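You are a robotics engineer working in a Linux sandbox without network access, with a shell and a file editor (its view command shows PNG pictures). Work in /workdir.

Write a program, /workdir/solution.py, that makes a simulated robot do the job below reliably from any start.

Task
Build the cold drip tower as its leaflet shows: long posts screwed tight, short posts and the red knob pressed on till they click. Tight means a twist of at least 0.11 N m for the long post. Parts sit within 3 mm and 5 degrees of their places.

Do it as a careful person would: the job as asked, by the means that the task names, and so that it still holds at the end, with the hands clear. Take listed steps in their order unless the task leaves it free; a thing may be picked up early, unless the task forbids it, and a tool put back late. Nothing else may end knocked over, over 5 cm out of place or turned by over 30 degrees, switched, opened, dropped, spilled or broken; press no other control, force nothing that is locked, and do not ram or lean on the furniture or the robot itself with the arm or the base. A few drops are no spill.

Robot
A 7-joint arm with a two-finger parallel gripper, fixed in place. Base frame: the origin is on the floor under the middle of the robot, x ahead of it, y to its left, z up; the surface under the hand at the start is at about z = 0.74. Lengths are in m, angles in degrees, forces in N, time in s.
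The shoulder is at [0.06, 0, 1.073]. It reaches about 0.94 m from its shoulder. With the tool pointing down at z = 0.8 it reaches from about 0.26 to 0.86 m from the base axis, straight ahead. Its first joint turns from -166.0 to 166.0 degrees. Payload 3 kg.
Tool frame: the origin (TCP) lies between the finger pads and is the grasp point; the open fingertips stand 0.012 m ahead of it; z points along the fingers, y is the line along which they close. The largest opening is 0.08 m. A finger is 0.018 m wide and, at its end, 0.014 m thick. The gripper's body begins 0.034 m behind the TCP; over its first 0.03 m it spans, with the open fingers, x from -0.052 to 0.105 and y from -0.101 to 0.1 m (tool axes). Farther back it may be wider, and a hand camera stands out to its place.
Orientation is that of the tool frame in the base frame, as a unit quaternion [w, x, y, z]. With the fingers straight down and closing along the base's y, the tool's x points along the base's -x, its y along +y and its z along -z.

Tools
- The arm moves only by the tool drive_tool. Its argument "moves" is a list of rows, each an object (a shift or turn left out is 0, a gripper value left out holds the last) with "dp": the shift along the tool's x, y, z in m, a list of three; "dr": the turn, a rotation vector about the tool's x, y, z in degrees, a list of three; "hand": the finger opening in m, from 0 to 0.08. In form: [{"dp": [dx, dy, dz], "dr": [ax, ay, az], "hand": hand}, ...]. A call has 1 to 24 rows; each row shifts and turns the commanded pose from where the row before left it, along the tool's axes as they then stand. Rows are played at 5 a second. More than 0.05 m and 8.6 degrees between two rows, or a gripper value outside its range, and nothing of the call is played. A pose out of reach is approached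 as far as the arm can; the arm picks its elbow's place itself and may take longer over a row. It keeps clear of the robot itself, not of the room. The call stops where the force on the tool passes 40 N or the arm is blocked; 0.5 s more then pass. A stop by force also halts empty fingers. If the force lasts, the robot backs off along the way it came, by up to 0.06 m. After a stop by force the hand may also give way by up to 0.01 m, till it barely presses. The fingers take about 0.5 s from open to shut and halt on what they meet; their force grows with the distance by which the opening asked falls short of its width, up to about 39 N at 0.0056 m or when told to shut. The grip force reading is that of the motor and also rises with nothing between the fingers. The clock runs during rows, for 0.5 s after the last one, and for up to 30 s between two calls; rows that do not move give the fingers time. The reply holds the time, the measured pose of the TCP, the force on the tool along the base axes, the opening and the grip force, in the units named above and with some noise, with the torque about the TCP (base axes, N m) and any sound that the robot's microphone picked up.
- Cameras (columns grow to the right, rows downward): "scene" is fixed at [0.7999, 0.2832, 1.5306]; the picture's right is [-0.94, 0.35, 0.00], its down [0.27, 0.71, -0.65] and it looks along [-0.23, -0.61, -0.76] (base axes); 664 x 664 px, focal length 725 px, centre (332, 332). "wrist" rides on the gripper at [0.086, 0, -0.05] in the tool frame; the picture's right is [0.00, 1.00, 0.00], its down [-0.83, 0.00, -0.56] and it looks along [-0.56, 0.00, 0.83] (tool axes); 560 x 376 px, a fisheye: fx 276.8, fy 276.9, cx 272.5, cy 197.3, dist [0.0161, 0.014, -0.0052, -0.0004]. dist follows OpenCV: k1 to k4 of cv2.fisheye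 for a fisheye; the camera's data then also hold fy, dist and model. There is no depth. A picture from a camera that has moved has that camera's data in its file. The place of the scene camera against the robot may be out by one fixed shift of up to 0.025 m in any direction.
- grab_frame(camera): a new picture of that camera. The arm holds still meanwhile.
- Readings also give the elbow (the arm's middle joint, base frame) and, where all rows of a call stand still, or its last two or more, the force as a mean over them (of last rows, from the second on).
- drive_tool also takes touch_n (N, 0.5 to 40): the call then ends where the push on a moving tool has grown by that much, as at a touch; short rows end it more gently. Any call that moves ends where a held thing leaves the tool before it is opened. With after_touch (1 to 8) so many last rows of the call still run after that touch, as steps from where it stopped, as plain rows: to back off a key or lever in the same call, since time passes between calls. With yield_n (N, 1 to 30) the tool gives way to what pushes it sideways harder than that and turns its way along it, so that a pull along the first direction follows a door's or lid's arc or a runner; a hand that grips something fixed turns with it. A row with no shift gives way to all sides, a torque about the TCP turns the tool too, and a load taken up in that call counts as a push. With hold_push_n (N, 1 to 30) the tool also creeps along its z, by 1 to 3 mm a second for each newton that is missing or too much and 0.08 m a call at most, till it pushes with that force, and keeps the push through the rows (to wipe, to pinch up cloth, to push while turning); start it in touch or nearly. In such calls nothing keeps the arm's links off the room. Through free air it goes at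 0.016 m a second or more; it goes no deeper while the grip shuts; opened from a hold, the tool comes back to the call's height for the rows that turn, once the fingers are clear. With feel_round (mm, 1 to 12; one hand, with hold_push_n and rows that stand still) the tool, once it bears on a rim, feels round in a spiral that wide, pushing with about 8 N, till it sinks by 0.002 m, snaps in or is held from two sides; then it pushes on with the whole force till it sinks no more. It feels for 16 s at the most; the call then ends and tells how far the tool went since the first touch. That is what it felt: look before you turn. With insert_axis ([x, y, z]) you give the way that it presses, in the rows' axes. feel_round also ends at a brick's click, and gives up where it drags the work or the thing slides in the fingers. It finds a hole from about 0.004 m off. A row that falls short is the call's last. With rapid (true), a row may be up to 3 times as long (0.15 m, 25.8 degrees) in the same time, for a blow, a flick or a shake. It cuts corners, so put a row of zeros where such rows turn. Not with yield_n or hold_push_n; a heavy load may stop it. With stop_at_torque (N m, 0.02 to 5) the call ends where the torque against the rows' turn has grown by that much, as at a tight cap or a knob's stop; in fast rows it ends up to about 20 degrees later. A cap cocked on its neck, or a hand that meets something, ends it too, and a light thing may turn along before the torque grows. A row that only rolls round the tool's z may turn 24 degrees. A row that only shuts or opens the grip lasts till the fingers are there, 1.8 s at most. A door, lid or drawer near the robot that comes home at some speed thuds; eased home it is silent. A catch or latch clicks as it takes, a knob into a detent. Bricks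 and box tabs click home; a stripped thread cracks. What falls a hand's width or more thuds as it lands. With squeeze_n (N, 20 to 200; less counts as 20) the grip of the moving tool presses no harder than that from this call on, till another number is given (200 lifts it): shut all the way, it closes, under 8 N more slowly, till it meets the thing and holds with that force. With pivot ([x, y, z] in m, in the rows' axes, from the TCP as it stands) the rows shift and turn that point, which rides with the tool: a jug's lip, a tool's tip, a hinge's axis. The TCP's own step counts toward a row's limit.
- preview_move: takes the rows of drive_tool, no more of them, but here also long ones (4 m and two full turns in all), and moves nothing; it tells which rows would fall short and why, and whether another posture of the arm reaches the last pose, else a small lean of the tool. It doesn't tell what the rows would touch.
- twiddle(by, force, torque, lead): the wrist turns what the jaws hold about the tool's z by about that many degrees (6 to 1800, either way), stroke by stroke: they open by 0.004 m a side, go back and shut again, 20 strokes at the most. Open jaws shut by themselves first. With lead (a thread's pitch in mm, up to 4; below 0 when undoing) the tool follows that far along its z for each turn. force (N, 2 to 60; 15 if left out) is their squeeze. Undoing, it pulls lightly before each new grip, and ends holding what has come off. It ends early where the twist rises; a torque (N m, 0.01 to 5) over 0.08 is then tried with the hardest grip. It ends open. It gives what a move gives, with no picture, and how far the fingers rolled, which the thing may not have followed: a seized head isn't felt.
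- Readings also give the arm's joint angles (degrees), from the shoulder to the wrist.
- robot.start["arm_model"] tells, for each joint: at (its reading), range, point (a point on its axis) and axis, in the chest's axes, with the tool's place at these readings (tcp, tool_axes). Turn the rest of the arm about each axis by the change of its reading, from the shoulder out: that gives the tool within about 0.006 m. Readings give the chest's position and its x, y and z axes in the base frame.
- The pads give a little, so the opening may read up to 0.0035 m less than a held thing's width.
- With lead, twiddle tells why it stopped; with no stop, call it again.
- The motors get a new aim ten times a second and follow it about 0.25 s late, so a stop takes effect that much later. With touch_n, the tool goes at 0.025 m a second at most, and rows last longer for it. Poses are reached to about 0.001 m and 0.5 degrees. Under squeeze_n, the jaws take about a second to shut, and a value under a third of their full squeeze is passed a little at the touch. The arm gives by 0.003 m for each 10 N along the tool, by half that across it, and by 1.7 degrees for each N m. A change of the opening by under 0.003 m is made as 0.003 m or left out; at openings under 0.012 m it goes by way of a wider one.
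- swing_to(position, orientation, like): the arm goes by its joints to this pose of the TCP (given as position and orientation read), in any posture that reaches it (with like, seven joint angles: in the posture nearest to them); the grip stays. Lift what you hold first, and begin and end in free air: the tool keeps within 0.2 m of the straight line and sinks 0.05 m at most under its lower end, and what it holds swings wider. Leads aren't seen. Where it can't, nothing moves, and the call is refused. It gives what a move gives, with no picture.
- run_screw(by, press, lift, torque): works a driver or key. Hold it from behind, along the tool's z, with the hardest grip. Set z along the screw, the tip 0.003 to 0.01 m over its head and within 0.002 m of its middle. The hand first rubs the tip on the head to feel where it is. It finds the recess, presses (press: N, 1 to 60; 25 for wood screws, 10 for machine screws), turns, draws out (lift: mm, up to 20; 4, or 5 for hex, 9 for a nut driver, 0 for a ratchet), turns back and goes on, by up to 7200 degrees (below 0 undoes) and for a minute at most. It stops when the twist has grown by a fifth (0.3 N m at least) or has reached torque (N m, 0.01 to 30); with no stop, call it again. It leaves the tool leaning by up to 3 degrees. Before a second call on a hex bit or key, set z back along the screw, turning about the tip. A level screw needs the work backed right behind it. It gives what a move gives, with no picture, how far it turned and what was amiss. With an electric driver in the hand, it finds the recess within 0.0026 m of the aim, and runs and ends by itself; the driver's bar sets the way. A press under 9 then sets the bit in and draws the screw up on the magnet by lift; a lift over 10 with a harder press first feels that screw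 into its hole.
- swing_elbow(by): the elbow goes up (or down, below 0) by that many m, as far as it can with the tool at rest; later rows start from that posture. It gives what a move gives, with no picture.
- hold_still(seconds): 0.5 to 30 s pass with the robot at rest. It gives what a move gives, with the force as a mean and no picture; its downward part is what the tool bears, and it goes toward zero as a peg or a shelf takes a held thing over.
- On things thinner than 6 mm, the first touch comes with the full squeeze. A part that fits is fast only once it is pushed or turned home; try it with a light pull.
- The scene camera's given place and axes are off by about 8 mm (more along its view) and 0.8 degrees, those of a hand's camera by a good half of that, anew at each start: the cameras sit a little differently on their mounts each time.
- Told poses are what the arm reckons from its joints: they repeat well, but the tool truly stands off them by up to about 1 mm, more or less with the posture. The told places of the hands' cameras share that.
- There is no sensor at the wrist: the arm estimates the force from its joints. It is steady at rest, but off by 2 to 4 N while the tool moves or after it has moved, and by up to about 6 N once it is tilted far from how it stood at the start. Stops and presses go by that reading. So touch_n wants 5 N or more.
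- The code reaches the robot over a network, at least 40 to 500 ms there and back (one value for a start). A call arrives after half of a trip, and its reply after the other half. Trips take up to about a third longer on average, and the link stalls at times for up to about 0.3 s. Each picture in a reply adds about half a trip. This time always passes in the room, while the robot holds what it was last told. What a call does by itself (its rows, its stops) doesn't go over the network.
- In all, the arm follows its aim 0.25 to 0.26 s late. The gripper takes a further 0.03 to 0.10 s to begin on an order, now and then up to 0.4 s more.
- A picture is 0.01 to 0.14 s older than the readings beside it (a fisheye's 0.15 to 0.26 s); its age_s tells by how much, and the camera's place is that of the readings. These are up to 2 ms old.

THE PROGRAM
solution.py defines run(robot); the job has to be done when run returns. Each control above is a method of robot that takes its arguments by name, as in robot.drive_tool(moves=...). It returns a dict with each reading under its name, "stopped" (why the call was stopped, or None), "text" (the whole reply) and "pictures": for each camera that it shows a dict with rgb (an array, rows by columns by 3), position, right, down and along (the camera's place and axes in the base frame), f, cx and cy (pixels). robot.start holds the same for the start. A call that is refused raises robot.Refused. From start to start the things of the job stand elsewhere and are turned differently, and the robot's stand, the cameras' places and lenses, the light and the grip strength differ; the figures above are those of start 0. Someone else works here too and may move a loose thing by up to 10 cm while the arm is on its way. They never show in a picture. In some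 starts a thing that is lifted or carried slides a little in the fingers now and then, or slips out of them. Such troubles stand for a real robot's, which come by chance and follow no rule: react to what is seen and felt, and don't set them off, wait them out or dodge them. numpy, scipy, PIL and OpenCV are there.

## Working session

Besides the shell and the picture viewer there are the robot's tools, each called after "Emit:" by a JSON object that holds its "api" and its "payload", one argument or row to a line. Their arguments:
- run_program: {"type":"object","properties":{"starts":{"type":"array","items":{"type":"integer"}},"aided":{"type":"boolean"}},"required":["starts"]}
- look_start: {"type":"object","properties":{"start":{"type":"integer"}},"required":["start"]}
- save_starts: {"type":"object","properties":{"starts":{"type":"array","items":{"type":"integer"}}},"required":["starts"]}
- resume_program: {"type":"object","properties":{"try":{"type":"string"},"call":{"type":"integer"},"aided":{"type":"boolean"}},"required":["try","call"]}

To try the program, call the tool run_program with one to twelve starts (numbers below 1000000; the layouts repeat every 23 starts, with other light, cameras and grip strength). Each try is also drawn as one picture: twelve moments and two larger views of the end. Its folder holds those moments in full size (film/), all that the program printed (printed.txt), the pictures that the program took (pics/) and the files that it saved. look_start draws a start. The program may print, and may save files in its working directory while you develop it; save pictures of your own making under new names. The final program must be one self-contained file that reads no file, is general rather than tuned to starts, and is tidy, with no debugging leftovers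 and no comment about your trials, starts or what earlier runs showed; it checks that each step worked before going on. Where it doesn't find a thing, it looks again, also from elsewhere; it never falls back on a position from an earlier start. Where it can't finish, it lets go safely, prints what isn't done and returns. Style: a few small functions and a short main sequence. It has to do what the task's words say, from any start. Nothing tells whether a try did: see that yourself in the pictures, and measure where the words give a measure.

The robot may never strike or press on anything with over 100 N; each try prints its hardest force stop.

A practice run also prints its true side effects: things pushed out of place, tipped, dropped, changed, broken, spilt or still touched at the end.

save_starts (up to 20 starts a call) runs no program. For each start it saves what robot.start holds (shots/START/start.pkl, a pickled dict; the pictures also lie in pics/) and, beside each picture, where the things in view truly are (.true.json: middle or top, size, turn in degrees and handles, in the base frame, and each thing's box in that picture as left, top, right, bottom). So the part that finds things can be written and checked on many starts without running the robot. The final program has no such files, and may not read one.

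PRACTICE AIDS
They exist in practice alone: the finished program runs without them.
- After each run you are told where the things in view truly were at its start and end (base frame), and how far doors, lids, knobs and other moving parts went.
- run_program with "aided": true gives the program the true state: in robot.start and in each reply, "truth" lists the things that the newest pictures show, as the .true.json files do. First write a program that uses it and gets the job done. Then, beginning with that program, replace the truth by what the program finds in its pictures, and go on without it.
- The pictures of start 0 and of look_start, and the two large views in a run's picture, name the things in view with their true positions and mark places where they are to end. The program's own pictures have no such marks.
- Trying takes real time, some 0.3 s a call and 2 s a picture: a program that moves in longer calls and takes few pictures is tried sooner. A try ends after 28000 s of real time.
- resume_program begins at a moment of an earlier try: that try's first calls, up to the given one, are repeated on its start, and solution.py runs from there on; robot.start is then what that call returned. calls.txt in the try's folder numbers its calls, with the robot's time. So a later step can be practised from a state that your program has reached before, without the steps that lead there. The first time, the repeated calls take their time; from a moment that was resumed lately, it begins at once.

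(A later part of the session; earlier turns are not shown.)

```bash
cd /workdir && ls && wc -l src/*.py && cat src/a_model.py src/b_see.py
```

```text
dev
pics
runs
shots
solution.py
src
start0
  244 src/a_model.py
  236 src/b_see.py
  286 src/c_find.py
  212 src/d_arm.py
  484 src/e_job.py
  298 src/f_build.py
 1760 total
"""Builds the cold drip tower of the leaflet.

Lengths are in mm and angles in degrees, except where they pass to or from the robot.
"""
from collections import Counter, namedtuple
from contextlib import suppress
from functools import cached_property
from itertools import combinations, compress, product

import cv2
import numpy as np
from scipy.ndimage import maximum_filter1d
from scipy.optimize import least_squares
from scipy.spatial.transform import Rotation

TABLE = 740.0
LEVEL, UP = np.eye(3)[:2], np.eye(3)[2]
SHOULDER = np.array([60.0, 0.0, 1073.0])


class Trouble(Exception):
    """A step did not work."""


# ---------------------------------------------------------------- shapes

Solid = namedtuple("Solid", "round hx hy z0 z1 x y")
Ring = namedtuple("Ring", "r z x y", defaults=(0, 0))


def cyl(r, z0, z1, x=0, y=0):
    return Solid(True, r, r, z0, z1, x, y)


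def box(hx, hy, z0, z1, x=0, y=0):
    return Solid(False, hx, hy, z0, z1, x, y)


def corners(d):
    return [(d, d), (-d, d), (-d, -d), (d, -d)]


LONG_AT, SHORT_AT = corners(51), corners(33)

# Each kind of part: its solids, and further circles that show on it. The origin is under its middle.
SHAPES = {
    "base": ([box(68, 68, 6, 22), box(70, 70, 0, 6), cyl(33, 22, 36)] + [cyl(2.5, 22, 33, *c) for c in LONG_AT],
             [Ring(29, 36)]),
    "coaster": ([cyl(27.3, 0, 8)], []),
    "carafe": ([cyl(27, 0, 44), cyl(21, 56, 60)], [Ring(18.5, 60)]),
    "collar": ([cyl(23, 6, 15), cyl(17, 0, 6)], []),
    "long post": ([cyl(10.9, 0, 105.2), cyl(4.2, 105.2, 117.4)], []),
    "large shelf": ([box(65, 65, 0, 10)] + [cyl(2.8, 10, 21, *c) for c in SHORT_AT],
                    [Ring(23.2, 10)] + [Ring(4.9, 10, *c) for c in LONG_AT]),
    "amber glass": ([cyl(27.1, 20, 56), cyl(22, 0, 20)], [Ring(24.3, 56)]),
    "filter": ([cyl(18.5, 0, 4.8), cyl(4, 4.8, 42)], []),
    "spreader": ([cyl(27.1, 6, 15), cyl(22.6, 0, 6)], [Ring(24, 15)]),
    "short post": ([cyl(7.7, 0, 64.2), cyl(3.2, 64.2, 76.5)], []),
    "small shelf": ([box(44, 44, 0, 10)], [Ring(21.2, 10)] + [Ring(4, 10, *c) for c in SHORT_AT]),
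    "blue glass": ([cyl(29, 16, 56), cyl(20, 0, 16)], [Ring(26.6, 56)]),
    "rod": ([cyl(3.4, 4, 71), cyl(1.7, 0, 4)], []),
    "brass tip": ([cyl(3.4, 0, 7.3), cyl(2.8, 7.3, 8)], []),
    "lid": ([cyl(28.9, 6, 14), cyl(24.2, 0, 6)], [Ring(4.3, 14)]),
    "knob": ([cyl(10.9, 0, 14), cyl(9, 14, 16.1)], []),
    "stand": ([box(20, 20, 0, 5), cyl(10.6, 5, 26)], []),
    "leaflet front": ([box(150, 210, -0.1, 0, -150), box(146, 202, -0.1, 0, -146)], []),
}
ROUNDED = {("carafe", 44), ("carafe", 56), ("rod", 4), ("knob", 14), ("brass tip", 0)}


def turn(vector):
    return Rotation.from_rotvec(vector, degrees=True).as_matrix()


def turn_between(a, b):
    """The rotation vector that takes axes a to axes b, in the axes a."""
    return Rotation.from_matrix(a.T @ b).as_rotvec(degrees=True)


def heading(v):
    return float(np.degrees(np.arctan2(v[1], v[0])))


def azimuth(p):
    return heading(p[:2] - SHOULDER[:2])


def polar(angle, r, z):
    return turn(UP * angle) @ [r, 0, z] + SHOULDER * [1, 1, 0]


def length(v):
    return np.linalg.norm(v, axis=-1)


def skin(solids, spacing):
    """Points on the faces of the solids."""
    points = []
    for s in solids:
        spans = [np.linspace(-1, 1, int(size / spacing) + 2) for size in (2 * s.hx, 2 * s.hy, s.z1 - s.z0)]
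        p = np.stack(np.meshgrid(*spans, indexing="ij"), -1).reshape(-1, 3)
        p = p[abs(p).max(1) == 1]
        if s.round:
            p[:, :2] *= (abs(p[:, :2]).max(1) / (length(p[:, :2]) + 1e-9))[:, None]
        points.append(p * [s.hx, s.hy, (s.z1 - s.z0) / 2] + [s.x, s.y, (s.z0 + s.z1) / 2])
    return np.vstack(points)


class Thing:
    """A rigid shape at a place."""

    def __init__(self, kind, pos, rot=None, solids=None):
        self.kind, self.pos = kind, np.array(pos, float)
        self.rot = np.eye(3) if rot is None else rot
        self.solids, self.rings = SHAPES.get(kind, (solids, []))
        self.round = self.solids[0].round

    def at(self, pos, rot=None):
        return Thing(self.kind, pos, self.rot if rot is None else rot, self.solids)

    def take_place(self, other):
        self.pos, self.rot = other.pos, other.rot

    def moved_with(self, old, new):
        """Carried along by something that goes from the old place to the new one."""
        spin = Rotation.from_matrix(new.rot @ old.rot.T).as_matrix()
        return self.at(new.pos + spin @ (self.pos - old.pos), spin @ self.rot)

    def world(self, points):
        return np.asarray(points, float) @ self.rot.T + self.pos

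    def local(self, points):
        return (points - self.pos) @ self.rot

    @property
    def height(self):
        return max(s.z1 for s in self.solids)

    @property
    def radius(self):
        return self.solids[0].hx * (1 if self.round else 1.42)

    @property
    def middle(self):
        return self.world(UP * self.height / 2)

    @property
    def lean(self):
        return float(np.degrees(np.arccos(np.clip(self.rot[2, 2], -1, 1))))

    @property
    def fallen(self):
        return self.lean > 45

    @property
    def points(self):
        return self.world(skin(self.solids, 9))

    @property
    def bottom(self):
        return self.points[:, 2].min()

    @property
    def inverted(self):
        return self.lean > 135

    def flipped(self):
        """Turned over, with its main solid where it was."""
        return self.at(self.world(UP * (self.solids[0].z0 + self.solids[0].z1)), self.rot * [1, -1, -1])

    def spun(self, angle):
        return self.nudged(np.r_[0, 0, 0, 0, 0, angle])

    def nudged(self, step):
        """Shifted by step[:3] and turned about its middle by step[3:]."""
        spin = turn(step[3:])
        return self.at(self.middle + spin @ (self.pos - self.middle) + step[:3], spin @ self.rot)

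    def distance(self, points):
        """How far the points are from the shape; below zero inside it."""
        p, best = self.local(points), np.inf
        for s in self.solids:
            x, y = abs(p[..., 0] - s.x), abs(p[..., 1] - s.y)
            gaps = [np.hypot(x, y) - s.hx] if s.round else [x - s.hx, y - s.hy]
            gaps = np.array(gaps + [np.maximum(s.z0 - p[..., 2], p[..., 2] - s.z1)])
            outside = np.sqrt((np.maximum(gaps, 0) ** 2).sum(0))
            best = np.minimum(best, outside + np.minimum(gaps.max(0), 0))
        return best

    def hides(self, eye, points, margin):
        """Which points the shape, grown by the margin, hides from the eye."""
        start = self.local(eye)
        way = self.local(points) - start + 1e-9
        hidden = np.zeros(way.shape[:-1], bool)
        for s in self.solids:
            low = np.array([s.x - s.hx, s.y - s.hy, s.z0]) - margin
            high = np.array([s.x + s.hx, s.y + s.hy, s.z1]) + margin
            a, b = (low - start) / way, (high - start) / way
            enter, leave = np.minimum(a, b).max(-1), np.maximum(a, b).min(-1)
            if s.round:
                off = start[:2] - (s.x, s.y)
                flat = (way[..., :2] ** 2).sum(-1)
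                mid = -(way[..., :2] @ off) / flat
                half = np.sqrt(np.maximum(mid ** 2 - (off @ off - (s.hx + margin) ** 2) / flat, 0))
                enter, leave = np.maximum(enter, mid - half), np.minimum(leave, mid + half)
            hidden |= np.maximum(enter, 0) < np.minimum(leave, 1)
        return hidden

    def curves(self, eye, spacing):
        """The edges and outlines as seen from the eye: chains of points in the thing's own axes."""
        def line(a, b):
            return np.linspace(a, b, int(length(np.subtract(a, b)) / spacing) + 2)

        def circle(r, z, x, y):
            a = np.linspace(0, 2 * np.pi, max(9, int(6.3 * r / spacing)))
            return np.c_[x + r * np.cos(a), y + r * np.sin(a), z + 0 * a]

        eye, chains = self.local(eye), [circle(*ring) for ring in self.rings]
        for s in self.solids:
            if s.round:
                chains += [circle(s.hx, z, s.x, s.y) for z in (s.z0, s.z1) if (self.kind, z) not in ROUNDED]
                off = eye[:2] - (s.x, s.y)
                spread = np.arccos(min(1, s.hx / (length(off) + 1e-9)))
                for a in np.arctan2(off[1], off[0]) + np.array([-spread, spread]):
                    x, y = s.x + s.hx * np.cos(a), s.y + s.hx * np.sin(a)
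                    chains.append(line((x, y, s.z0), (x, y, s.z1)))
            else:
                for z, (i, (u, v)) in product((s.z0, s.z1), enumerate(corners(1))):
                    a, b = corners(1)[i - 1]
                    chains.append(line((s.x + u * s.hx, s.y + v * s.hy, z), (s.x + a * s.hx, s.y + b * s.hy, z)))
        return chains


FITTINGS = [box(12, 15, -88, -51, -41), box(19, 14, -76, -40, 87), box(25, 7, -100, -66, 55), cyl(55, -260, -110)]


def hand_shape(opening):
    """The gripper's body and its fingers, in the tool's axes."""
    solids = [box(20, 101, -62, -35), box(31, 103, -110, -62)]
    for side in (-1, 1):
        y = side * opening / 2
        solids += [box(9.5, 7, -10, 12, 0, y + side * 7), box(10.5, 7, -20, -10, 0, y + side * 14),
                   box(10.5, 7, -35, -20, 0, y + side * 19)]
    return solids


# ---------------------------------------------------------------- pictures

def sample(image, uv):
    """The image's values at the pixel places uv, of any shape."""
    flat = uv.reshape(-1, 2).astype(np.float32)
    padded = np.resize(flat, (len(flat) // 1024 + 1, 1024, 2))
    values = cv2.remap(image, padded, None, cv2.INTER_LINEAR, borderMode=cv2.BORDER_REPLICATE)
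    return values.reshape(-1, *image.shape[2:])[:len(flat)].reshape(uv.shape[:-1] + image.shape[2:])


def edge_flow(tone, grain=None):
    """At each pixel, the direction of the edge as a vector of twice its angle; short where the edge is faint."""
    gx, gy = (cv2.Sobel(tone, cv2.CV_32F, i, 1 - i) / 8 for i in (1, 0))
    xx, xy, yy = (np.einsum("ijk,ijk->ij", a, b) for a, b in ((gx, gx), (gx, gy), (gy, gy)))
    grain = grain or float(np.sqrt(np.median(xx + yy))) + 0.004
    return np.dstack([xx - yy, 2 * xy]) / (xx + yy + (2.5 * grain) ** 2)[..., None]


class View:
    """A picture of the wrist camera, with where the camera and the hand stood."""

    def __init__(self, picture, tool, tool_axes, opening):
        self.rgb = np.asarray(picture["rgb"], np.uint8)
        self.focal = np.array([picture["f"], picture["fy"]])
        self.centre = np.array([picture["cx"], picture["cy"]])
        self.lens = np.r_[np.asarray(picture["dist"], float)[::-1], 1.0]
        self.eye = np.array(picture["position"]) * 1000
        self.axes = Rotation.from_matrix(np.c_[picture["right"], picture["down"], picture["along"]]).as_matrix()
        self.hand = Thing("hand", tool, tool_axes, hand_shape(opening))
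        self.tone = np.log(cv2.GaussianBlur(self.rgb.astype(np.float32), (0, 0), 0.7) + 25)
        middle = self.tone[20:-60:3, 60:-60:3].reshape(-1, 3)
        greyest = np.argsort(np.ptp(middle, axis=1))[:len(middle) // 4]
        grey = np.ptp(middle - np.median(middle[greyest], 0), axis=1) < 0.06
        self.tone -= np.median(middle[grey] - middle[grey, 1:2], 0) + np.median(middle[grey, 1])
        self.flow = edge_flow(self.tone)

    def correct(self, error):
        """Shifts and turns the camera in its own axes; a seventh number raises it."""
        self.eye, self.axes = self.eye + self.axes @ error[:3] + UP * sum(error[6:]), self.axes @ turn(error[3:6])

    def project(self, points):
        q = (points - self.eye) @ self.axes
        r = np.hypot(q[..., 0], q[..., 1]) + 1e-9
        angle = np.arctan2(r, q[..., 2])
        return self.centre + self.focal * q[..., :2] * (angle * np.polyval(self.lens, np.minimum(angle, 1.4) ** 2) / r)[..., None]

    def rays(self, uv):
        """Unit rays through pixels, in the camera's axes."""
        m = (uv - self.centre) / self.focal
        angle = r = length(m) + 1e-9
        for _ in range(5):
            angle = r / np.polyval(self.lens, angle ** 2)
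        return np.concatenate([m * (np.sin(angle) / r)[..., None], np.cos(angle)[..., None]], -1)

    def inside(self, uv):
        size = np.array(self.rgb.shape[1::-1])
        return (uv > 4).all(-1) & (uv < size - 5).all(-1) & (length((uv - self.centre) / self.focal) < 1.07)

    @cached_property
    def open_area(self):
        """A picture that is 1 where the lens shows something other than the hand."""
        uv = np.dstack(np.meshgrid(*map(np.arange, self.rgb.shape[1::-1])))[::4, ::4] + 1.5
        clear = self.inside(uv) & ~self.hand.hides(self.eye, self.eye + 200 * self.rays(uv) @ self.axes.T, 4)
        return cv2.resize(clear.astype(np.float32), None, fx=4, fy=4)

    def sees(self, points, others):
        """Which of the points show in the picture, past the hand and the other things."""
        seen = self.inside(self.project(points))
        for other in [self.hand] + list(others):
            if seen.any():
                seen[seen] = ~other.hides(self.eye, points[seen], 0.6 if other is self.hand else -0.2)
        return seen

    def outline(self, thing, others, spacing=3.0):
        """The thing's visible edge points in its own axes, and their normals in the picture."""
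        if (thing.middle - self.eye) @ self.axes[:, 2] < 0.25 * length(thing.middle - self.eye):
            return np.zeros((0, 3)), np.zeros((0, 2))
        step = spacing * length(thing.middle - self.eye) / self.focal[0]
        chains = thing.curves(self.eye, step)
        starts, own = np.vstack([c[:-1] for c in chains]), np.vstack([c[1:] for c in chains])
        ahead = np.vstack([np.vstack([c[2:], c[1] if length(c[0] - c[-1]) < 1e-6 else c[-1]]) for c in chains])
        points = thing.world(own)
        along = self.project(thing.world(ahead)) - self.project(thing.world(starts))
        seen = self.sees(points, [thing] + others) & (length(along) > 0.8)
        self.ids = np.concatenate([[i] * (len(c) - 1) for i, c in enumerate(chains)])[seen]  #DEV
        along = along[seen] / length(along[seen])[:, None]
        return own[seen], np.c_[-along[:, 1], along[:, 0]]

    def edge_offsets(self, uv, normals, reach):
        """How far along each normal the nearest clear edge lies, and how clear it is (0 to 1)."""
        steps = np.arange(-reach - 2, reach + 2.1, 0.5)
        tones = sample(self.tone, uv[:, None] + steps[:, None] * normals[:, None])
        slope = length(tones[:, 2:] - tones[:, :-2])
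        left, mid, right, steps = slope[:, :-2], slope[:, 1:-1], slope[:, 2:], steps[2:-2]
        peaks = np.sqrt(mid) * ((mid >= left) & (mid > right)) * np.exp(-(steps / reach) ** 2)
        best = np.arange(len(uv)), peaks.argmax(1)
        a, b, c = left[best], mid[best], right[best]
        offsets = steps[best[1]] + np.clip(0.25 * (c - a) / (2 * b - a - c + 1e-9), -0.25, 0.25)
        agree = self.agreement(uv + offsets[:, None] * normals, normals)
        return offsets, np.clip(agree, 0, 1) * (peaks[best] > 0)

    def agreement(self, uv, normals):
        """Near 1 where the picture has an edge across the normal; 0 on average elsewhere."""
        x, y = normals[..., 0], normals[..., 1]
        flow = sample(self.flow, uv)
        return flow[..., 0] * (x * x - y * y) + flow[..., 1] * 2 * x * y


Fit = namedtuple("Fit", "thing score count")
NOTHING = Fit(None, 0.0, 0)
FLAT = (30, 30, 0.01, 0.01, 0.01, 20)


def lattice(reach, step, *axes):
    """Shifts up to the reach along each of the axes."""
    span = np.arange(-(reach // step), reach // step + 1) * step
    return np.array(list(product(span, repeat=len(axes)))) @ axes


def slide(guesses, views, others, shifts):
    """Of the guesses, each with any of the shifts, the one whose outline best meets the edges of the pictures."""
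    best = -np.inf, guesses[0]
    for guess in guesses:
        total, count = np.zeros(len(shifts)), 20
        for view in views:
            own, normals = view.outline(guess, others, 5.0)
            if len(own):
                total += view.agreement(view.project(guess.world(own) + shifts[:, None]), normals).sum(1)
                count += len(own)
        if total.max() / count > best[0] and total.any():
            best = total.max() / count, guess.at(guess.pos + shifts[total.argmax()])
    return best[1]


def edge_rows(thing, view, others, reach):
    """One row for each edge point: how it moves with the thing (6), how far off it is, how clear it is."""
    own, normals = view.outline(thing, others)
    if not len(own):
        return np.zeros((0, 8))
    uv = view.project(thing.world(own))
    slopes = np.column_stack([((view.project(thing.nudged(step).world(own)) - uv) * normals).sum(1) / 0.05
                              for step in np.eye(6) * 0.05])
    if thing.round:
        slopes[:, 3:] -= np.outer(slopes[:, 3:] @ thing.rot[:, 2], thing.rot[:, 2])
    return np.column_stack([slopes, *view.edge_offsets(uv, normals, reach)])


def solve(slopes, offsets, clear, freedom, moved, scale):
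    """A robust least-squares step, held back by the freedom of each unknown."""
    step, prior = np.zeros(len(moved)), np.diag(1 / np.square(freedom, dtype=float))
    for _ in range(4):
        weights = clear / (1 + ((offsets - slopes @ step) / scale) ** 2)
        step = np.linalg.solve(slopes.T * weights @ slopes + prior, slopes.T @ (weights * offsets) - prior @ moved)
    return step


def refine(thing, views, others, freedom=FLAT, reaches=(3, 2.5, 2, 1.5, 1.5)):
    """Fits the thing's outline to the edges. The freedom tells how far it may shift and turn."""
    moved = np.zeros(6)
    for reach in reaches:
        rows = np.vstack([edge_rows(thing, view, others, reach) for view in views] + [np.zeros((0, 8))])
        if not len(rows):
            return Fit(thing, 0.0, 0)
        slopes, offsets, clear = rows[:, :6], rows[:, 6], rows[:, 7]
        step = solve(slopes, offsets, clear, freedom, moved, 0.35 * reach)
        thing, moved = thing.nudged(step), moved + step
    return Fit(thing, float(np.mean(clear * np.exp(-(offsets - slopes @ step) ** 2))), len(rows))


# ---------------------------------------------------------------- the camera's mounting

def match_features(views):
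    """Pairs of rays to the same spot: the two views' numbers and the two rays in the camera's axes."""
    sift, found, pairs = cv2.SIFT_create(contrastThreshold=0.015), [], []
    for view in views:
        spots, marks = sift.detectAndCompute(cv2.cvtColor(view.rgb, cv2.COLOR_RGB2GRAY), None)
        uv = np.array([spot.pt for spot in spots]) - 0.25
        keep = sample(view.open_area, uv) > 0.99
        found.append((view.rays(uv[keep]), marks[keep]))
    for i, j in combinations(range(len(views)), 2):
        for near in cv2.BFMatcher().knnMatch(found[i][1], found[j][1], k=2):
            if len(near) == 2 and near[0].distance < 0.75 * near[1].distance:
                pairs.append(np.r_[i, j, found[i][0][near[0].queryIdx], found[j][0][near[0].trainIdx]])
    return np.array(pairs)


def intersect(views, pairs, error):
    """Where the paired rays meet, by how many pixels they miss, and whether they meet plausibly."""
    axes = np.array([view.axes for view in views])
    eyes, axes = np.array([view.eye for view in views]) + axes @ error[:3], axes @ turn(error[3:])
    i, j = pairs[:, :2].astype(int).T
    a, b = np.einsum("nij,nj->ni", axes[i], pairs[:, 2:5]), np.einsum("nij,nj->ni", axes[j], pairs[:, 5:])
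    gap, normal = eyes[j] - eyes[i], np.cross(a, b)
    sine = length(normal) + 1e-9
    s, t = ((np.cross(gap, ray) * normal).sum(1) / sine ** 2 for ray in (b, a))
    points = eyes[i] + a * s[:, None]
    miss = (gap * normal).sum(1) / sine / np.hypot(s, t) * views[0].focal[0]
    return points, miss, (np.minimum(s, t) > 110) & (s < 800) & (sine > 0.12) & (points[:, 2] > TABLE - 40)


def error_from_features(views, pairs):
    """The camera's shift and turn on its mount, roughly."""
    error = np.zeros(6)
    _, miss, sound = intersect(views, pairs, error)
    pairs = pairs[sound & (abs(miss) < 20)]
    for scale in (4, 1, 0.4):
        error = least_squares(lambda e: np.r_[intersect(views, pairs, e)[1], e[:3] / 40], error,
                              loss="cauchy", f_scale=scale).x
    return error


def error_from_edges(views, things, reach):
    """What is left of the camera's error, from one fit of all things in all views."""
    blocks, size = [], 7 + 6 * len(views) + 3 * len(things)
    for (i, view), (j, thing) in product(enumerate(views), enumerate(things)):
        rows = edge_rows(thing, view, neighbours(thing, things), reach)
        lever = np.cross(thing.middle - view.eye, view.axes.T).T * np.pi / 180
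        block = np.zeros((len(rows), size + 2))
        block[:, :6] = np.c_[-rows[:, :3] @ view.axes, rows[:, :3] @ lever - rows[:, 3:6] @ view.axes]
        block[:, 6] = -rows[:, 2]
        block[:, 7 + 6 * i:13 + 6 * i] = block[:, :6]
        block[:, 7 + 6 * len(views) + 3 * j + np.arange(3)] = rows[:, [0, 1, 5]]
        block[:, size:] = rows[:, 6:]
        blocks.append(block)
    rows = np.vstack(blocks)
    freedom = [9] * 7 + [0.15, 0.15, 0.15, 0.015, 0.015, 0.015] * len(views) + [5] * (3 * len(things))
    step = solve(rows[:, :size], rows[:, size], rows[:, -1] / 4, freedom, np.zeros(size), 0.35 * reach)
    for thing, (x, y, yaw) in zip(things, step[7 + 6 * len(views):].reshape(-1, 3)):
        thing.take_place(thing.nudged(np.r_[x, y, 0, 0, 0, yaw]))
    return step[:7]


def neighbours(thing, things):
    return [t for t in things if t is not thing and length(t.pos[:2] - thing.pos[:2]) < 110 + t.radius + thing.radius]
```

```bash
cd /workdir && cat src/c_find.py
```

```text
# ---------------------------------------------------------------- finding the parts

# Colours against the table's, as logarithms: the ranges of red over green, blue over green, and green.
WALNUT = (0.10, 0.28), (-0.24, -0.06), (-0.85, -0.05)
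BEECH = (0.15, 0.26), (-0.38, -0.24), (-0.60, 0.05)
PALE = (0.14, 0.25), (-0.36, -0.23), (-0.15, 0.40)
BRASS = (0.10, 0.25), (-0.75, -0.24), (-0.70, 0.30)
AMBER = (0.22, 0.45), (-0.45, -0.22), (-0.75, -0.30)
GREEN = (-0.50, -0.14), (-0.30, -0.08), (-0.45, 0.20)
BLUE = (-0.35, -0.12), (0.13, 0.38), (-0.60, 0.00)
RED = (0.55, 1.30), (-0.15, 0.15), (-1.20, -0.20)
BLACK = (-0.05, 0.05), (-0.04, 0.07), (-1.50, -0.60)
WHITE = (-0.03, 0.04), (-0.04, 0.06), (0.22, 0.80)
STEEL = (-0.03, 0.03), (0.0, 0.07), (-0.70, 0.80)
GREY = (-0.03, 0.04), (-0.04, 0.04), (-0.35, 0.30)
TAPE = (0.10, 0.24), (-0.90, -0.40), (-0.05, 0.45)
CLEAR = (-0.10, -0.045), (-0.05, 0.0), (-0.15, 0.25)

# How each kind shows: how many there are, the colour, the heights and radii between which it lies, a clear rim.
Look = namedtuple("Look", "count colour heights inner outer rim")
LOOKS = {
    "base": Look(1, WALNUT, [15], 42, 62, Ring(33, 36)),
    "large shelf": Look(1, WALNUT, [8], 26, 62, Ring(23, 8)),
    "small shelf": Look(1, WALNUT, [8], 24, 42, Ring(21, 8)),
    "long post": Look(4, BEECH, [15, 56, 95], 0, 8, None),
    "short post": Look(4, BLACK, [8, 36, 56], 0, 5, None),
    "rod": Look(1, BRASS, [42, 56, 68], 0, 2, None),
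    "knob": Look(1, RED, [8], 0, 8, None),
    "amber glass": Look(1, AMBER, [36], 0, 22, Ring(27, 56)),
    "blue glass": Look(1, BLUE, [36], 0, 24, Ring(29, 56)),
    "collar": Look(1, GREEN, [15], 6, 20, Ring(23, 15)),
    "lid": Look(1, PALE, [15], 8, 26, Ring(29, 15)),
    "coaster": Look(1, PALE, [8], 0, 25, Ring(27, 8)),
    "filter": Look(1, WHITE, [4], 8, 16, Ring(18, 4)),
    "spreader": Look(1, STEEL, [15], 0, 24, Ring(26.5, 15)),
    "carafe": Look(1, CLEAR, [36], 0, 22, Ring(20, 60)),
    "stand": Look(0, STEEL, [4], 12, 18, None),
    "brass tip": Look(0, BRASS, [1, 5], 0, 2, None),
}
ROD_FOOT = 6.0
# The kinds that can topple, and how far they then lean.
TOPPLED = {"long post": [90], "short post": [90], "rod": [90], "knob": [90], "amber glass": [76, 90],
           "blue glass": [61, 90], "carafe": [90], "filter": [111]}


def likeness(tones, colour):
    """How well the tones agree with a colour, from 0 to 1."""
    red, green, blue = np.moveaxis(tones, -1, 0)
    off = sum(((value - np.clip(value, *span)) / width) ** 2 for value, span, width
              in zip((red - green, blue - green, green), colour, (0.03, 0.03, 0.1)))
    return 1 / (1 + off * off)


class Overhead:
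    """The pictures, laid out on level planes over a square round the centre."""
    STEP = 2.5
    X, Y = np.meshgrid(*[np.arange(-28, 29) * STEP] * 2)

    def __init__(self, views, centre, reach):
        span = np.arange(-reach, reach + 1, self.STEP)
        self.grid = np.dstack(np.meshgrid(span + centre[0], span + centre[1], centre[2])).astype(np.float32)
        self.views, self.layers = views, {}

    def mean(self, height, measure):
        """The mean over the views of a measure of their tones on the plane at that height."""
        if height not in self.layers:
            self.layers[height] = [self.lay_out(view, self.grid + np.float32(UP * height)) for view in self.views]
        total, weights = 0, 0.15
        for layer in self.layers[height]:
            tones, weight = layer[..., :3].astype(np.float32), layer[..., 3:].astype(np.float32)
            total, weights = total + np.atleast_3d(measure(tones)) * weight, weights + weight
        return total / weights

    @staticmethod
    def lay_out(view, points):
        uv = view.project(points)
        weight = sample(view.open_area, uv) * np.minimum(1, (330 / length(points - view.eye)) ** 4)
        return np.dstack([sample(view.tone, uv), weight]).astype(np.float16)

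    @staticmethod
    def peaks(score):
        tops = score * (score >= cv2.dilate(score, np.ones((13, 13))))
        return np.unravel_index(np.argsort(-tops, axis=None)[:30], score.shape)

    def standing(self, kind):
        """Upright things of that kind at the places that look most like it, the best first."""
        look, x, y = LOOKS[kind], self.X, self.Y
        r = np.hypot(x, y) + 1e-6
        disc = (r >= look.inner) & (r <= look.outer + 1)
        colour = np.mean([self.mean(z, lambda tones: likeness(tones, look.colour)) for z in look.heights], 0)
        around = abs(r - look.outer - 9) < 3
        score = cv2.filter2D(colour, -1, disc / disc.sum() - (0 if look.rim else around / around.sum()))
        if look.rim:
            ring = np.exp(-((r - look.rim.r) / 2) ** 2)
            flow = self.mean(look.rim.z, lambda tones: edge_flow(tones, 0.012))
            score *= sum(cv2.filter2D(flow[..., i], -1, ring * k / r ** 2 / ring.sum())
                         for i, k in enumerate((x * x - y * y, 2 * x * y))) + 0.05
        return [Thing(kind, p + UP * ROD_FOOT * (kind == "rod")) for p in self.grid[self.peaks(score)]]

    def lying(self, kind, lean):
        """The same for toppled things, each either way round."""
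        shape = Thing(kind, np.zeros(3), turn([0, lean, 0]))
        shape = shape.at(-shape.middle)
        height = -shape.bottom
        colour = self.mean(height, lambda tones: likeness(tones, LOOKS[kind].colour))
        scores = []
        for yaw in range(0, 180, 6):
            gaps = shape.distance(np.dstack([self.X, self.Y, 0 * self.X]) @ turn(UP * yaw))
            inside, around = gaps < 0, abs(gaps - 7) < 3
            scores.append(cv2.filter2D(colour, -1, inside / inside.sum() - 0.5 * around / around.sum()))
        best = self.peaks(np.max(scores, 0))
        return [shape.nudged(np.r_[p + UP * height, 0, 0, yaw + flip])
                for p, yaw in zip(self.grid[best], 6 * np.argmax(scores, 0)[best]) for flip in (0, 180)]


def colour_match(thing, views, others):
    """How well the pictures show the thing's colour where it should be, from 0 to 1."""
    look = LOOKS[thing.kind]
    steps = np.arange(40)
    r = np.sqrt(np.linspace(look.inner ** 2, look.outer ** 2, 40))
    heights = np.minimum(np.resize(look.heights, 40), thing.height - 1)
    points, values = thing.world(np.c_[r * np.cos(2.4 * steps), r * np.sin(2.4 * steps), heights]), [[0]]
    for view in views:
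        match = likeness(sample(view.tone, view.project(points)), look.colour)
        for board in [other for other in others if look.colour is CLEAR and not other.round]:
            shows_through = board.hides(view.eye, 3 * points - 2 * view.eye, 0)
            match[shows_through] = match[shows_through].clip(0.35)
        values.append(match[view.sees(points, others)])
    return float(np.concatenate(values).mean())


def nearest_views(thing, views):
    views = [view for view in views if view.sees(thing.middle[None], []).any()] or views
    return sorted(views, key=lambda view: length(view.eye - thing.middle))[:5]


def examine(guess, views, others, reach=4, swing=45, trust=0.0):
    """Fits a thing that rests near the guess. The score weighs its edges and, the less the trust, its colour."""
    views, others = nearest_views(guess, views), neighbours(guess, others)
    turns = lattice(0 if guess.round and not guess.fallen else swing, 130 / max(guess.radius, guess.height / 2), 1)
    guesses = [guess.spun(angle) for angle in turns]
    fit = refine(slide(guesses, views[:3], others, lattice(reach, 1.2, *LEVEL)), views, others)
    return weigh(fit, views, others, trust)


def weigh(fit, views, others, trust):
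    """Weighs the score of the edges by the colour. Clear glass has faint edges; a post's pin tells its ends apart."""
    thing = fit.thing
    weight = min(1, trust + 1.5 * colour_match(thing, views, others)) * (1.4 if LOOKS[thing.kind].colour is CLEAR else 1)
    if thing.fallen and any(other.distance(thing.points).min() < -4 for other in others):
        weight *= 0.8
    if thing.fallen and thing.kind.endswith("post"):
        weight *= 0.8 + 0.3 * colour_match(tip_of(thing), views, others)
    return fit._replace(score=fit.score * weight)


def tip_of(thing):
    return Thing("brass tip", thing.world(UP * (thing.height - 8)), thing.rot)


def recognise(part, view, others, reach=8):
    """Fits a part that should be where it was last known to be."""
    return examine(part, [view], [other for other in others if other is not part], reach, 0.75 * reach, 0.5)


def search(kind, overhead, others, count, barred=()):
    """The best fit for a part that stands or lies on the plane, outside the barred places."""
    fits = []
    for guesses in [overhead.standing(kind)] + [overhead.lying(kind, lean) for lean in TOPPLED.get(kind, [])]:
        for guess in [g for g in guesses if all(other.distance(g.middle) > 1 for other in [*others, *barred])][:count]:
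            slender = guess.height > 8 * guess.radius
            fits.append(examine(guess, overhead.views, others, *((16, 8 if slender else 90) if guess.fallen else ())))
    return best_settled(fits, overhead.views, others)


def best_settled(fits, views, others, trust=0.0):
    fits = sorted(fits, key=lambda fit: -fit.score)[:3]
    return max((settle(fit, views, others, trust) for fit in fits), key=lambda fit: fit.score, default=NOTHING)


def fit_freely(guess, views, others, trust=0.0):
    views, others = nearest_views(guess, views), neighbours(guess, others)
    return weigh(refine(guess, views, others, (9,) * 6, (9, 9, 7, 7, 5, 4, 3, 2, 1.5)), views, others, trust)


def settle(fit, views, others, trust=0.0):
    """Lets the fit rise, lean and turn over, if that suits the pictures clearly better."""
    def merit(free):
        return free.score - free.thing.inverted * (1 if free.thing.kind in ("coaster", "large shelf", "small shelf") else 0.04)

    free = max((fit_freely(guess, views, others, trust) for guess in (fit.thing, fit.thing.flipped())), key=merit)
    return free if len(views) > 1 and merit(free) > merit(fit) + 0.08 else fit


def tumbled(kind, views, others, centre):
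    """Guesses for a part that may lean on anything: a swarm of poses creeps to where all pictures show its colour."""
    def coloured(points):
        colour, seen = np.moveaxis(sum(sample(m, view.project(points)) for m, view in zip(maps, views)), -1, 0)
        return (colour / (seen + 0.5)) ** 2

    def merit(points):
        taken = [points[..., 2] < TABLE - 1] + [other.distance(points) < -1 for other in others]
        return coloured(points) - 2 * np.any(taken, 0)

    maps = [np.dstack([cv2.GaussianBlur(likeness(view.tone, LOOKS[kind].colour), (0, 0), 1.5) * view.open_area,
                       view.open_area]) for view in views]
    others = [other for other in others if length(other.pos[:2] - centre[:2]) < 260]
    shape, chance = Thing(kind, np.zeros(3)), np.random.default_rng(0)
    own = chance.choice(skin(shape.solids, 3) - shape.middle, 70)
    spots = centre + chance.uniform(-1, 1, (200000, 3)) * 150
    spots = spots[np.argsort(-coloured(spots))[:20000]]
    pos, rot, best = spots[np.argsort(-merit(spots))[:int(shape.radius * 20)]], np.zeros((250, 3, 3)), np.full(250, -9.0)
    pos, rot[:] = chance.choice(pos, 250), np.eye(3)
    for size in np.geomspace(30, 1, 170):
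        new_pos = pos + chance.normal(0, size / 3, (250, 3))
        new_rot = turn(chance.normal(0, 2 * size, (250, 3))) @ rot
        score = merit(new_pos[:, None] + own @ new_rot.transpose(0, 2, 1)).mean(1)
        up = score > best
        pos[up], rot[up], best[up] = new_pos[up], new_rot[up], score[up]
    tumbled.best = np.sort(best)[::-1]  #DEV
    return [shape.at(pos[i] - rot[i] @ shape.middle, rot[i]) for i in np.argsort(-best)]


def overlap(a, b):
    return length(a.pos[:2] - b.pos[:2]) < a.solids[0].hx + b.solids[0].hx - 3


def find(kinds, overhead, known):
    """The best fits for the kinds listed (a kind may come more than once) that keep clear of the known things."""
    fits, found, wanted = [], [], list(kinds)
    for kind in dict.fromkeys(kinds):
        guesses = [g for g in overhead.standing(kind) if not any(overlap(g, k) for k in known)]
        fits += [examine(guess, overhead.views, known) for guess in guesses[:LOOKS[kind].count + 4]]
    find.fits = fits  #DEV
    for fit in sorted(fits, key=lambda f: -f.score):
        taken = known + [f.thing for f in found]
        if fit.thing.kind in wanted and not any(overlap(fit.thing, other) for other in taken):
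            wanted.remove(fit.thing.kind)
            found.append(fit)
    return found


def find_leaflet(points, views):
    """The leaning leaflet and its prop, as a fan of sheets: from the spots printed on its front, then from its edges."""
    lean, best = 30.0, np.zeros(len(points), bool)
    for yaw in azimuth(np.median(points, 0)) + np.arange(-70, 70.0):
        depth = points @ turn(UP * yaw) @ turn([0, lean, 0])[:, 0]
        on = abs(depth - np.median(depth)) < 4
        if on.sum() > best.sum():
            best, facing = on, turn(UP * yaw)
    if best.sum() < 30:
        raise Trouble("the leaflet is not to be seen")
    x, y, z = (points[best] @ facing).T
    ridge = [np.median(x + (TABLE + 265 - z) * np.tan(np.radians(lean))), np.percentile(y, [0.4, 99.6]).mean(), TABLE + 265]
    front = Thing("leaflet front", facing @ ridge, facing @ turn([0, lean - 90, 0]))
    front = slide([front.spun(angle) for angle in range(-2, 3)], views, [], lattice(18, 0.5, facing[:, 1]))
    front = refine(front, views, [], (1, 2, 0.01, 0.01, 0.01, 0.5)).thing
    return [Thing("leaflet", front.pos, front.rot @ turn([0, 90 - lean + angle, 0]), [box(15, 212, -306, 0, 14)])
            for angle in (lean, 18, 6)]


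class Patches:
    """Marked patches of the table, taken as solid up to a height."""

    def __init__(self, overhead, marked, height):
        marked = cv2.morphologyEx(marked.astype(np.uint8), cv2.MORPH_OPEN, np.ones((5, 5)))
        self.gaps = cv2.distanceTransform(1 - marked, cv2.DIST_L2, 5) * overhead.STEP
        self.corner, self.top = overhead.grid[0, 0, :2], TABLE + height

    def distance(self, points):
        gaps = sample(self.gaps, (points[..., :2] - self.corner) / Overhead.STEP)
        return np.maximum(gaps, points[..., 2] - self.top)


def find_clutter(overhead, things):
    """Apart from the known things: where the table is not seen to be free, where it is taped, and what is tall on it."""
    def bare(tones):
        return likeness(tones, GREY) * np.exp(-cv2.blur(length(edge_flow(tones, 0.02)), (7, 7)) / 0.25)

    gaps = np.min([thing.distance(overhead.grid + UP * 20) for thing in things], 0)
    low, high, seen, tape = (overhead.mean(z, measure)[..., 0] for z, measure in (
        (4, bare), (56, bare), (56, np.ones_like), (4, lambda tones: cv2.blur(likeness(tones, TAPE), (15, 15)))))
    return (Patches(overhead, (gaps > 30) & (tape < 0.1) & (low < 0.25), 300), Patches(overhead, tape > 0.2, 20),
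            Patches(overhead, (gaps > 55) & (seen > 0.4) & (tape < 0.1) & (np.maximum(high, low) < 0.15 * seen), 65))
```

```bash
cd /workdir && cat src/d_arm.py
```

```text
# ---------------------------------------------------------------- the arm

Pose = namedtuple("Pose", "pos rot")
DOWN = np.diag([-1.0, 1.0, -1.0])
UPPER_ARM, FOREARM, STRETCH, CEILING = 326.6, 392.7, 715.5, 1125.0
CAMERA, CAMERA_AXIS = np.array([86.0, 0.0, -50.0]), np.array([-0.56, 0.0, 0.83])


def frame(yaw, tilt=0.0):
    """Tool axes: pointing down, turned by yaw, then tilted so that the camera's side rises."""
    return turn(UP * yaw) @ DOWN @ turn([0, tilt, 0])


def raised(pose, by):
    return Pose(pose.pos + UP * by, pose.rot)


def tilt_of(pose):
    return float(np.degrees(np.arccos(np.clip(-pose.rot[2, 2], -1, 1))))


def to_coordinates(pose):
    """A pose as azimuth, reach, height, roll and two leans. Straight lines in these suit the arm's joints."""
    angle = azimuth(pose.pos)
    roll, *leans = Rotation.from_matrix(turn(UP * -angle) @ pose.rot @ DOWN).as_euler("zyx", degrees=True)
    return np.r_[angle, length(pose.pos[:2] - SHOULDER[:2]), pose.pos[2], (roll + 135) % 360 - 135, leans]


def from_coordinates(c):
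    return Pose(polar(*c[:3]), turn(UP * c[0]) @ Rotation.from_euler("zyx", c[3:], degrees=True).as_matrix() @ DOWN)


def way_between(a, b, step):
    """Poses that lead from a to b, at most a step and 7.5 degrees apart."""
    p, q = to_coordinates(a), to_coordinates(b)
    d = q - p
    shift = length([np.radians(d[0]) * max(p[1], q[1]), d[1], d[2]])
    spin = np.hypot(abs(d[0] + d[3]) + abs(d[0]) / 2, 1.3 * length(d[4:]))
    count = int(max(shift / step, spin / 7.5)) + 1
    return [from_coordinates(p + d * (i + 1) / count) for i in range(count)]


class Arm:
    """The robot, with its latest readings."""

    def __init__(self, robot):
        self.robot, self.camera_errors, self.bumps, self.clicked = robot, [], [], False
        self.note(robot.start)

    def note(self, reply):
        w, x, y, z = reply["orientation"]
        self.pose = Pose(np.array(reply["position"]) * 1000, Rotation.from_quat([x, y, z, w]).as_matrix())
        self.width, self.reply = reply["grip_width"] * 1000, reply
        self.clicked |= any(sound in str(reply.get("heard")) for sound in ("snap", "click"))

    def call(self, control, **arguments):
        try:
            self.note(getattr(self.robot, control)(**arguments))
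        except self.robot.Refused as refusal:
            raise Trouble(f"the robot refused a move ({refusal})") from refusal
        log_call(self, control, arguments)  #DEV

    def follow(self, way, **options):
        """Drives through the poses; tells whether it came to their end."""
        for first in range(0, len(way), 24):
            poses = [self.pose] + way[first:first + 24]
            rows = [{"dp": (a.rot.T @ (b.pos - a.pos) / 1000).round(6).tolist(),
                     "dr": turn_between(a.rot, b.rot).round(3).tolist()} for a, b in zip(poses, poses[1:])]
            self.call("drive_tool", moves=rows, **options)
            if self.reply["stopped"] or length(self.pose.pos - poses[-1].pos) > 8:
                return False
        return True

    def move(self, *poses, step=35.0, still=0):
        """Drives through free air by way of the poses; more slowly where the way leads down."""
        way = [pose for a, b in zip((self.pose,) + poses, poses)
               for pose in way_between(a, b, min(step, 15) if b.pos[2] < a.pos[2] - 5 else step)]
        came = self.follow(way + way[-1:] * still)
        if not came and not self.reply["stopped"] and length(self.pose.pos - way[-1].pos) < 30:
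            came = self.follow(way_between(self.pose, way[-1], 10))
        if not came:
            why = self.reply["stopped"] or "out of reach"
            if "left the tool" in why:
                raise Trouble("a part has slipped from the fingers")
            self.bumps.append(Bump(*self.pose))
            raise Trouble(f"the arm did not get through ({why})")

    def elbow_aside(self):
        return abs(self.reply["joint angles"][2])

    def reset_posture(self):
        """Swings the upper arm back into the upright plane through the hand, which stays where it is."""
        like = [azimuth(self.pose.pos), 6, 0, 108, 0, 65, -45]
        self.call("swing_to", position=self.reply["position"], orientation=self.reply["orientation"], like=like)

    def feel_to(self, pose, force=6.0):
        """Goes slowly toward the pose, and stops at a touch."""
        self.follow(way_between(self.pose, pose, max(2.0, length(pose.pos - self.pose.pos) / 23)), touch_n=force)

    def jaws(self, opening):
        self.call("drive_tool", moves=[{"hand": float(np.clip(opening, 0, 80)) / 1000}, {}], squeeze_n=60)

    def look(self):
        view = View(self.robot.grab_frame(camera="wrist")["pictures"]["wrist"], *self.pose, self.width)
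        for error in self.camera_errors:
            view.correct(error)
        log_view(view)  #DEV
        return view


# ---------------------------------------------------------------- keeping clear

class Bump(Pose):
    """A pose in which the arm was held up, by something that the pictures did not show."""

    def distance(self, points):
        return np.full(points.shape[:-1], np.inf)

    def near(self, pose):
        return length(pose.pos - self.pos) < 35 and length(turn_between(pose.rot, self.rot)) < 22


def hand_points(opening):
    solids = hand_shape(opening)
    return np.vstack([skin(solids[:2] + FITTINGS, 17), skin(solids[2:], 9)])


def wrist_place(pose):
    flange = pose.pos - 210 * pose.rot[:, 2]
    outward = np.cross(pose.rot[:, 2], np.cross(flange - SHOULDER, pose.rot[:, 2]))
    return flange - 88 * outward / length(outward)


def stretch(pose):
    return length(wrist_place(pose) - SHOULDER)


def wrist_bend(pose):
    """How much more steeply the hand points down than the forearm. Near 0 two joints line up, and the arm swings about."""
    wrist = wrist_place(pose) - SHOULDER
    cosine = (wrist @ wrist + FOREARM ** 2 - UPPER_ARM ** 2) / (2 * length(wrist) * FOREARM)
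    upright = turn(UP * heading(wrist))[:, ::2]
    return heading(wrist @ upright) - np.degrees(np.arccos(min(1, cosine))) - 12 - heading(pose.rot[:, 2] @ upright)


def strain(pose):
    """Above 0 near the end of the arm's reach or of its wrist's roll, above 1 beyond it."""
    return max(0, stretch(pose) - STRETCH + 8, abs(to_coordinates(pose)[3] - 45) - 151) / 8


def reachable(pose):
    return strain(pose) < 1 and stretch(pose) > 230 and pose.pos[2] < CEILING


def clearance(poses, points, obstacles):
    """For each pose, the least gap between the obstacles and the points (in the tool's axes) or the forearm."""
    hands = np.array([points @ pose.rot.T + pose.pos for pose in poses])
    wrists = np.array([wrist_place(pose) for pose in poses])[:, None]
    forearms = wrists + np.linspace(0, 0.5, 7)[:, None] * (SHOULDER + UP * 100 - wrists)
    left = np.cross(UP, wrists - SHOULDER)
    forearms = np.hstack([forearms, forearms[:, :4] + 65 * left / length(left)[..., None] + UP * 20])
    gaps = np.full(len(poses), 99.0)
    for obstacle in obstacles:
        if isinstance(obstacle, Bump):
            gaps[[obstacle.near(pose) for pose in poses]] = -1
        gaps = np.minimum(gaps, obstacle.distance(forearms).min(1) - 75)
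        near = obstacle.distance(hands[:, ::12]).min(1) < 90
        if near.any():
            gaps[near] = np.minimum(gaps[near], obstacle.distance(hands[near]).min(1))
    return gaps


def best_pose(poses, points, obstacles, least, roll=45.0):
    """Of the poses that the hand can come down to, the one with most room, least lean and a roll near the given one."""
    poses = [p for p in poses if reachable(p) and reachable(raised(p, 60))
             and (points @ p.rot[2]).min() + p.pos[2] > TABLE - 2]
    if not poses:
        return None
    gaps = np.min([clearance([raised(p, by) for p in poses], points, obstacles) for by in (0, 30, 70, 130)], 0)
    c = np.array([to_coordinates(p) for p in poses])
    merit = np.minimum(gaps, 18) - 0.012 * abs(c[:, 3] - roll) - 0.15 * length(c[:, 4:]) - 100 * (gaps < least)
    merit += 0.05 * c[:, 4] - [6 * strain(p) + 12 * abs(p.rot[2, 1]) + 0.3 * max(0, 12 - wrist_bend(p)) for p in poses]
    best_pose.gap = gaps[merit.argmax()]  #DEV
    return poses[merit.argmax()] if gaps.max() >= least else None


def within_reach(pose):
    """The pose, drawn toward the robot as far as it takes."""
    c = to_coordinates(pose)
    c[2] = min(c[2], CEILING)
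    while stretch(from_coordinates(c)) > STRETCH:
        c[1] -= 4
    return from_coordinates(c)


def route(start, goal, points, obstacles, floor):
    """A way from start to goal that keeps above the floor and rises over what stands between them."""
    across = [start] + way_between(start, goal, 25)
    heights = np.r_[start.pos[2], [min(start.pos[2], goal.pos[2])] * (len(across) - 2), goal.pos[2]].clip(floor)

    def lifted(i):
        return within_reach(raised(across[i], heights[i] - across[i].pos[2]))

    tight = np.arange(1, len(across) - 1)
    while len(tight) and heights.max() < CEILING:
        tight = tight[clearance([lifted(i) for i in tight], points, obstacles) < 22]
        heights[tight] += 15
    heights = maximum_filter1d(heights, 3)
    heights = np.minimum(np.maximum.accumulate(heights), np.maximum.accumulate(heights[::-1])[::-1])
    return [lifted(i) for i in range(len(across))] + [goal]
```

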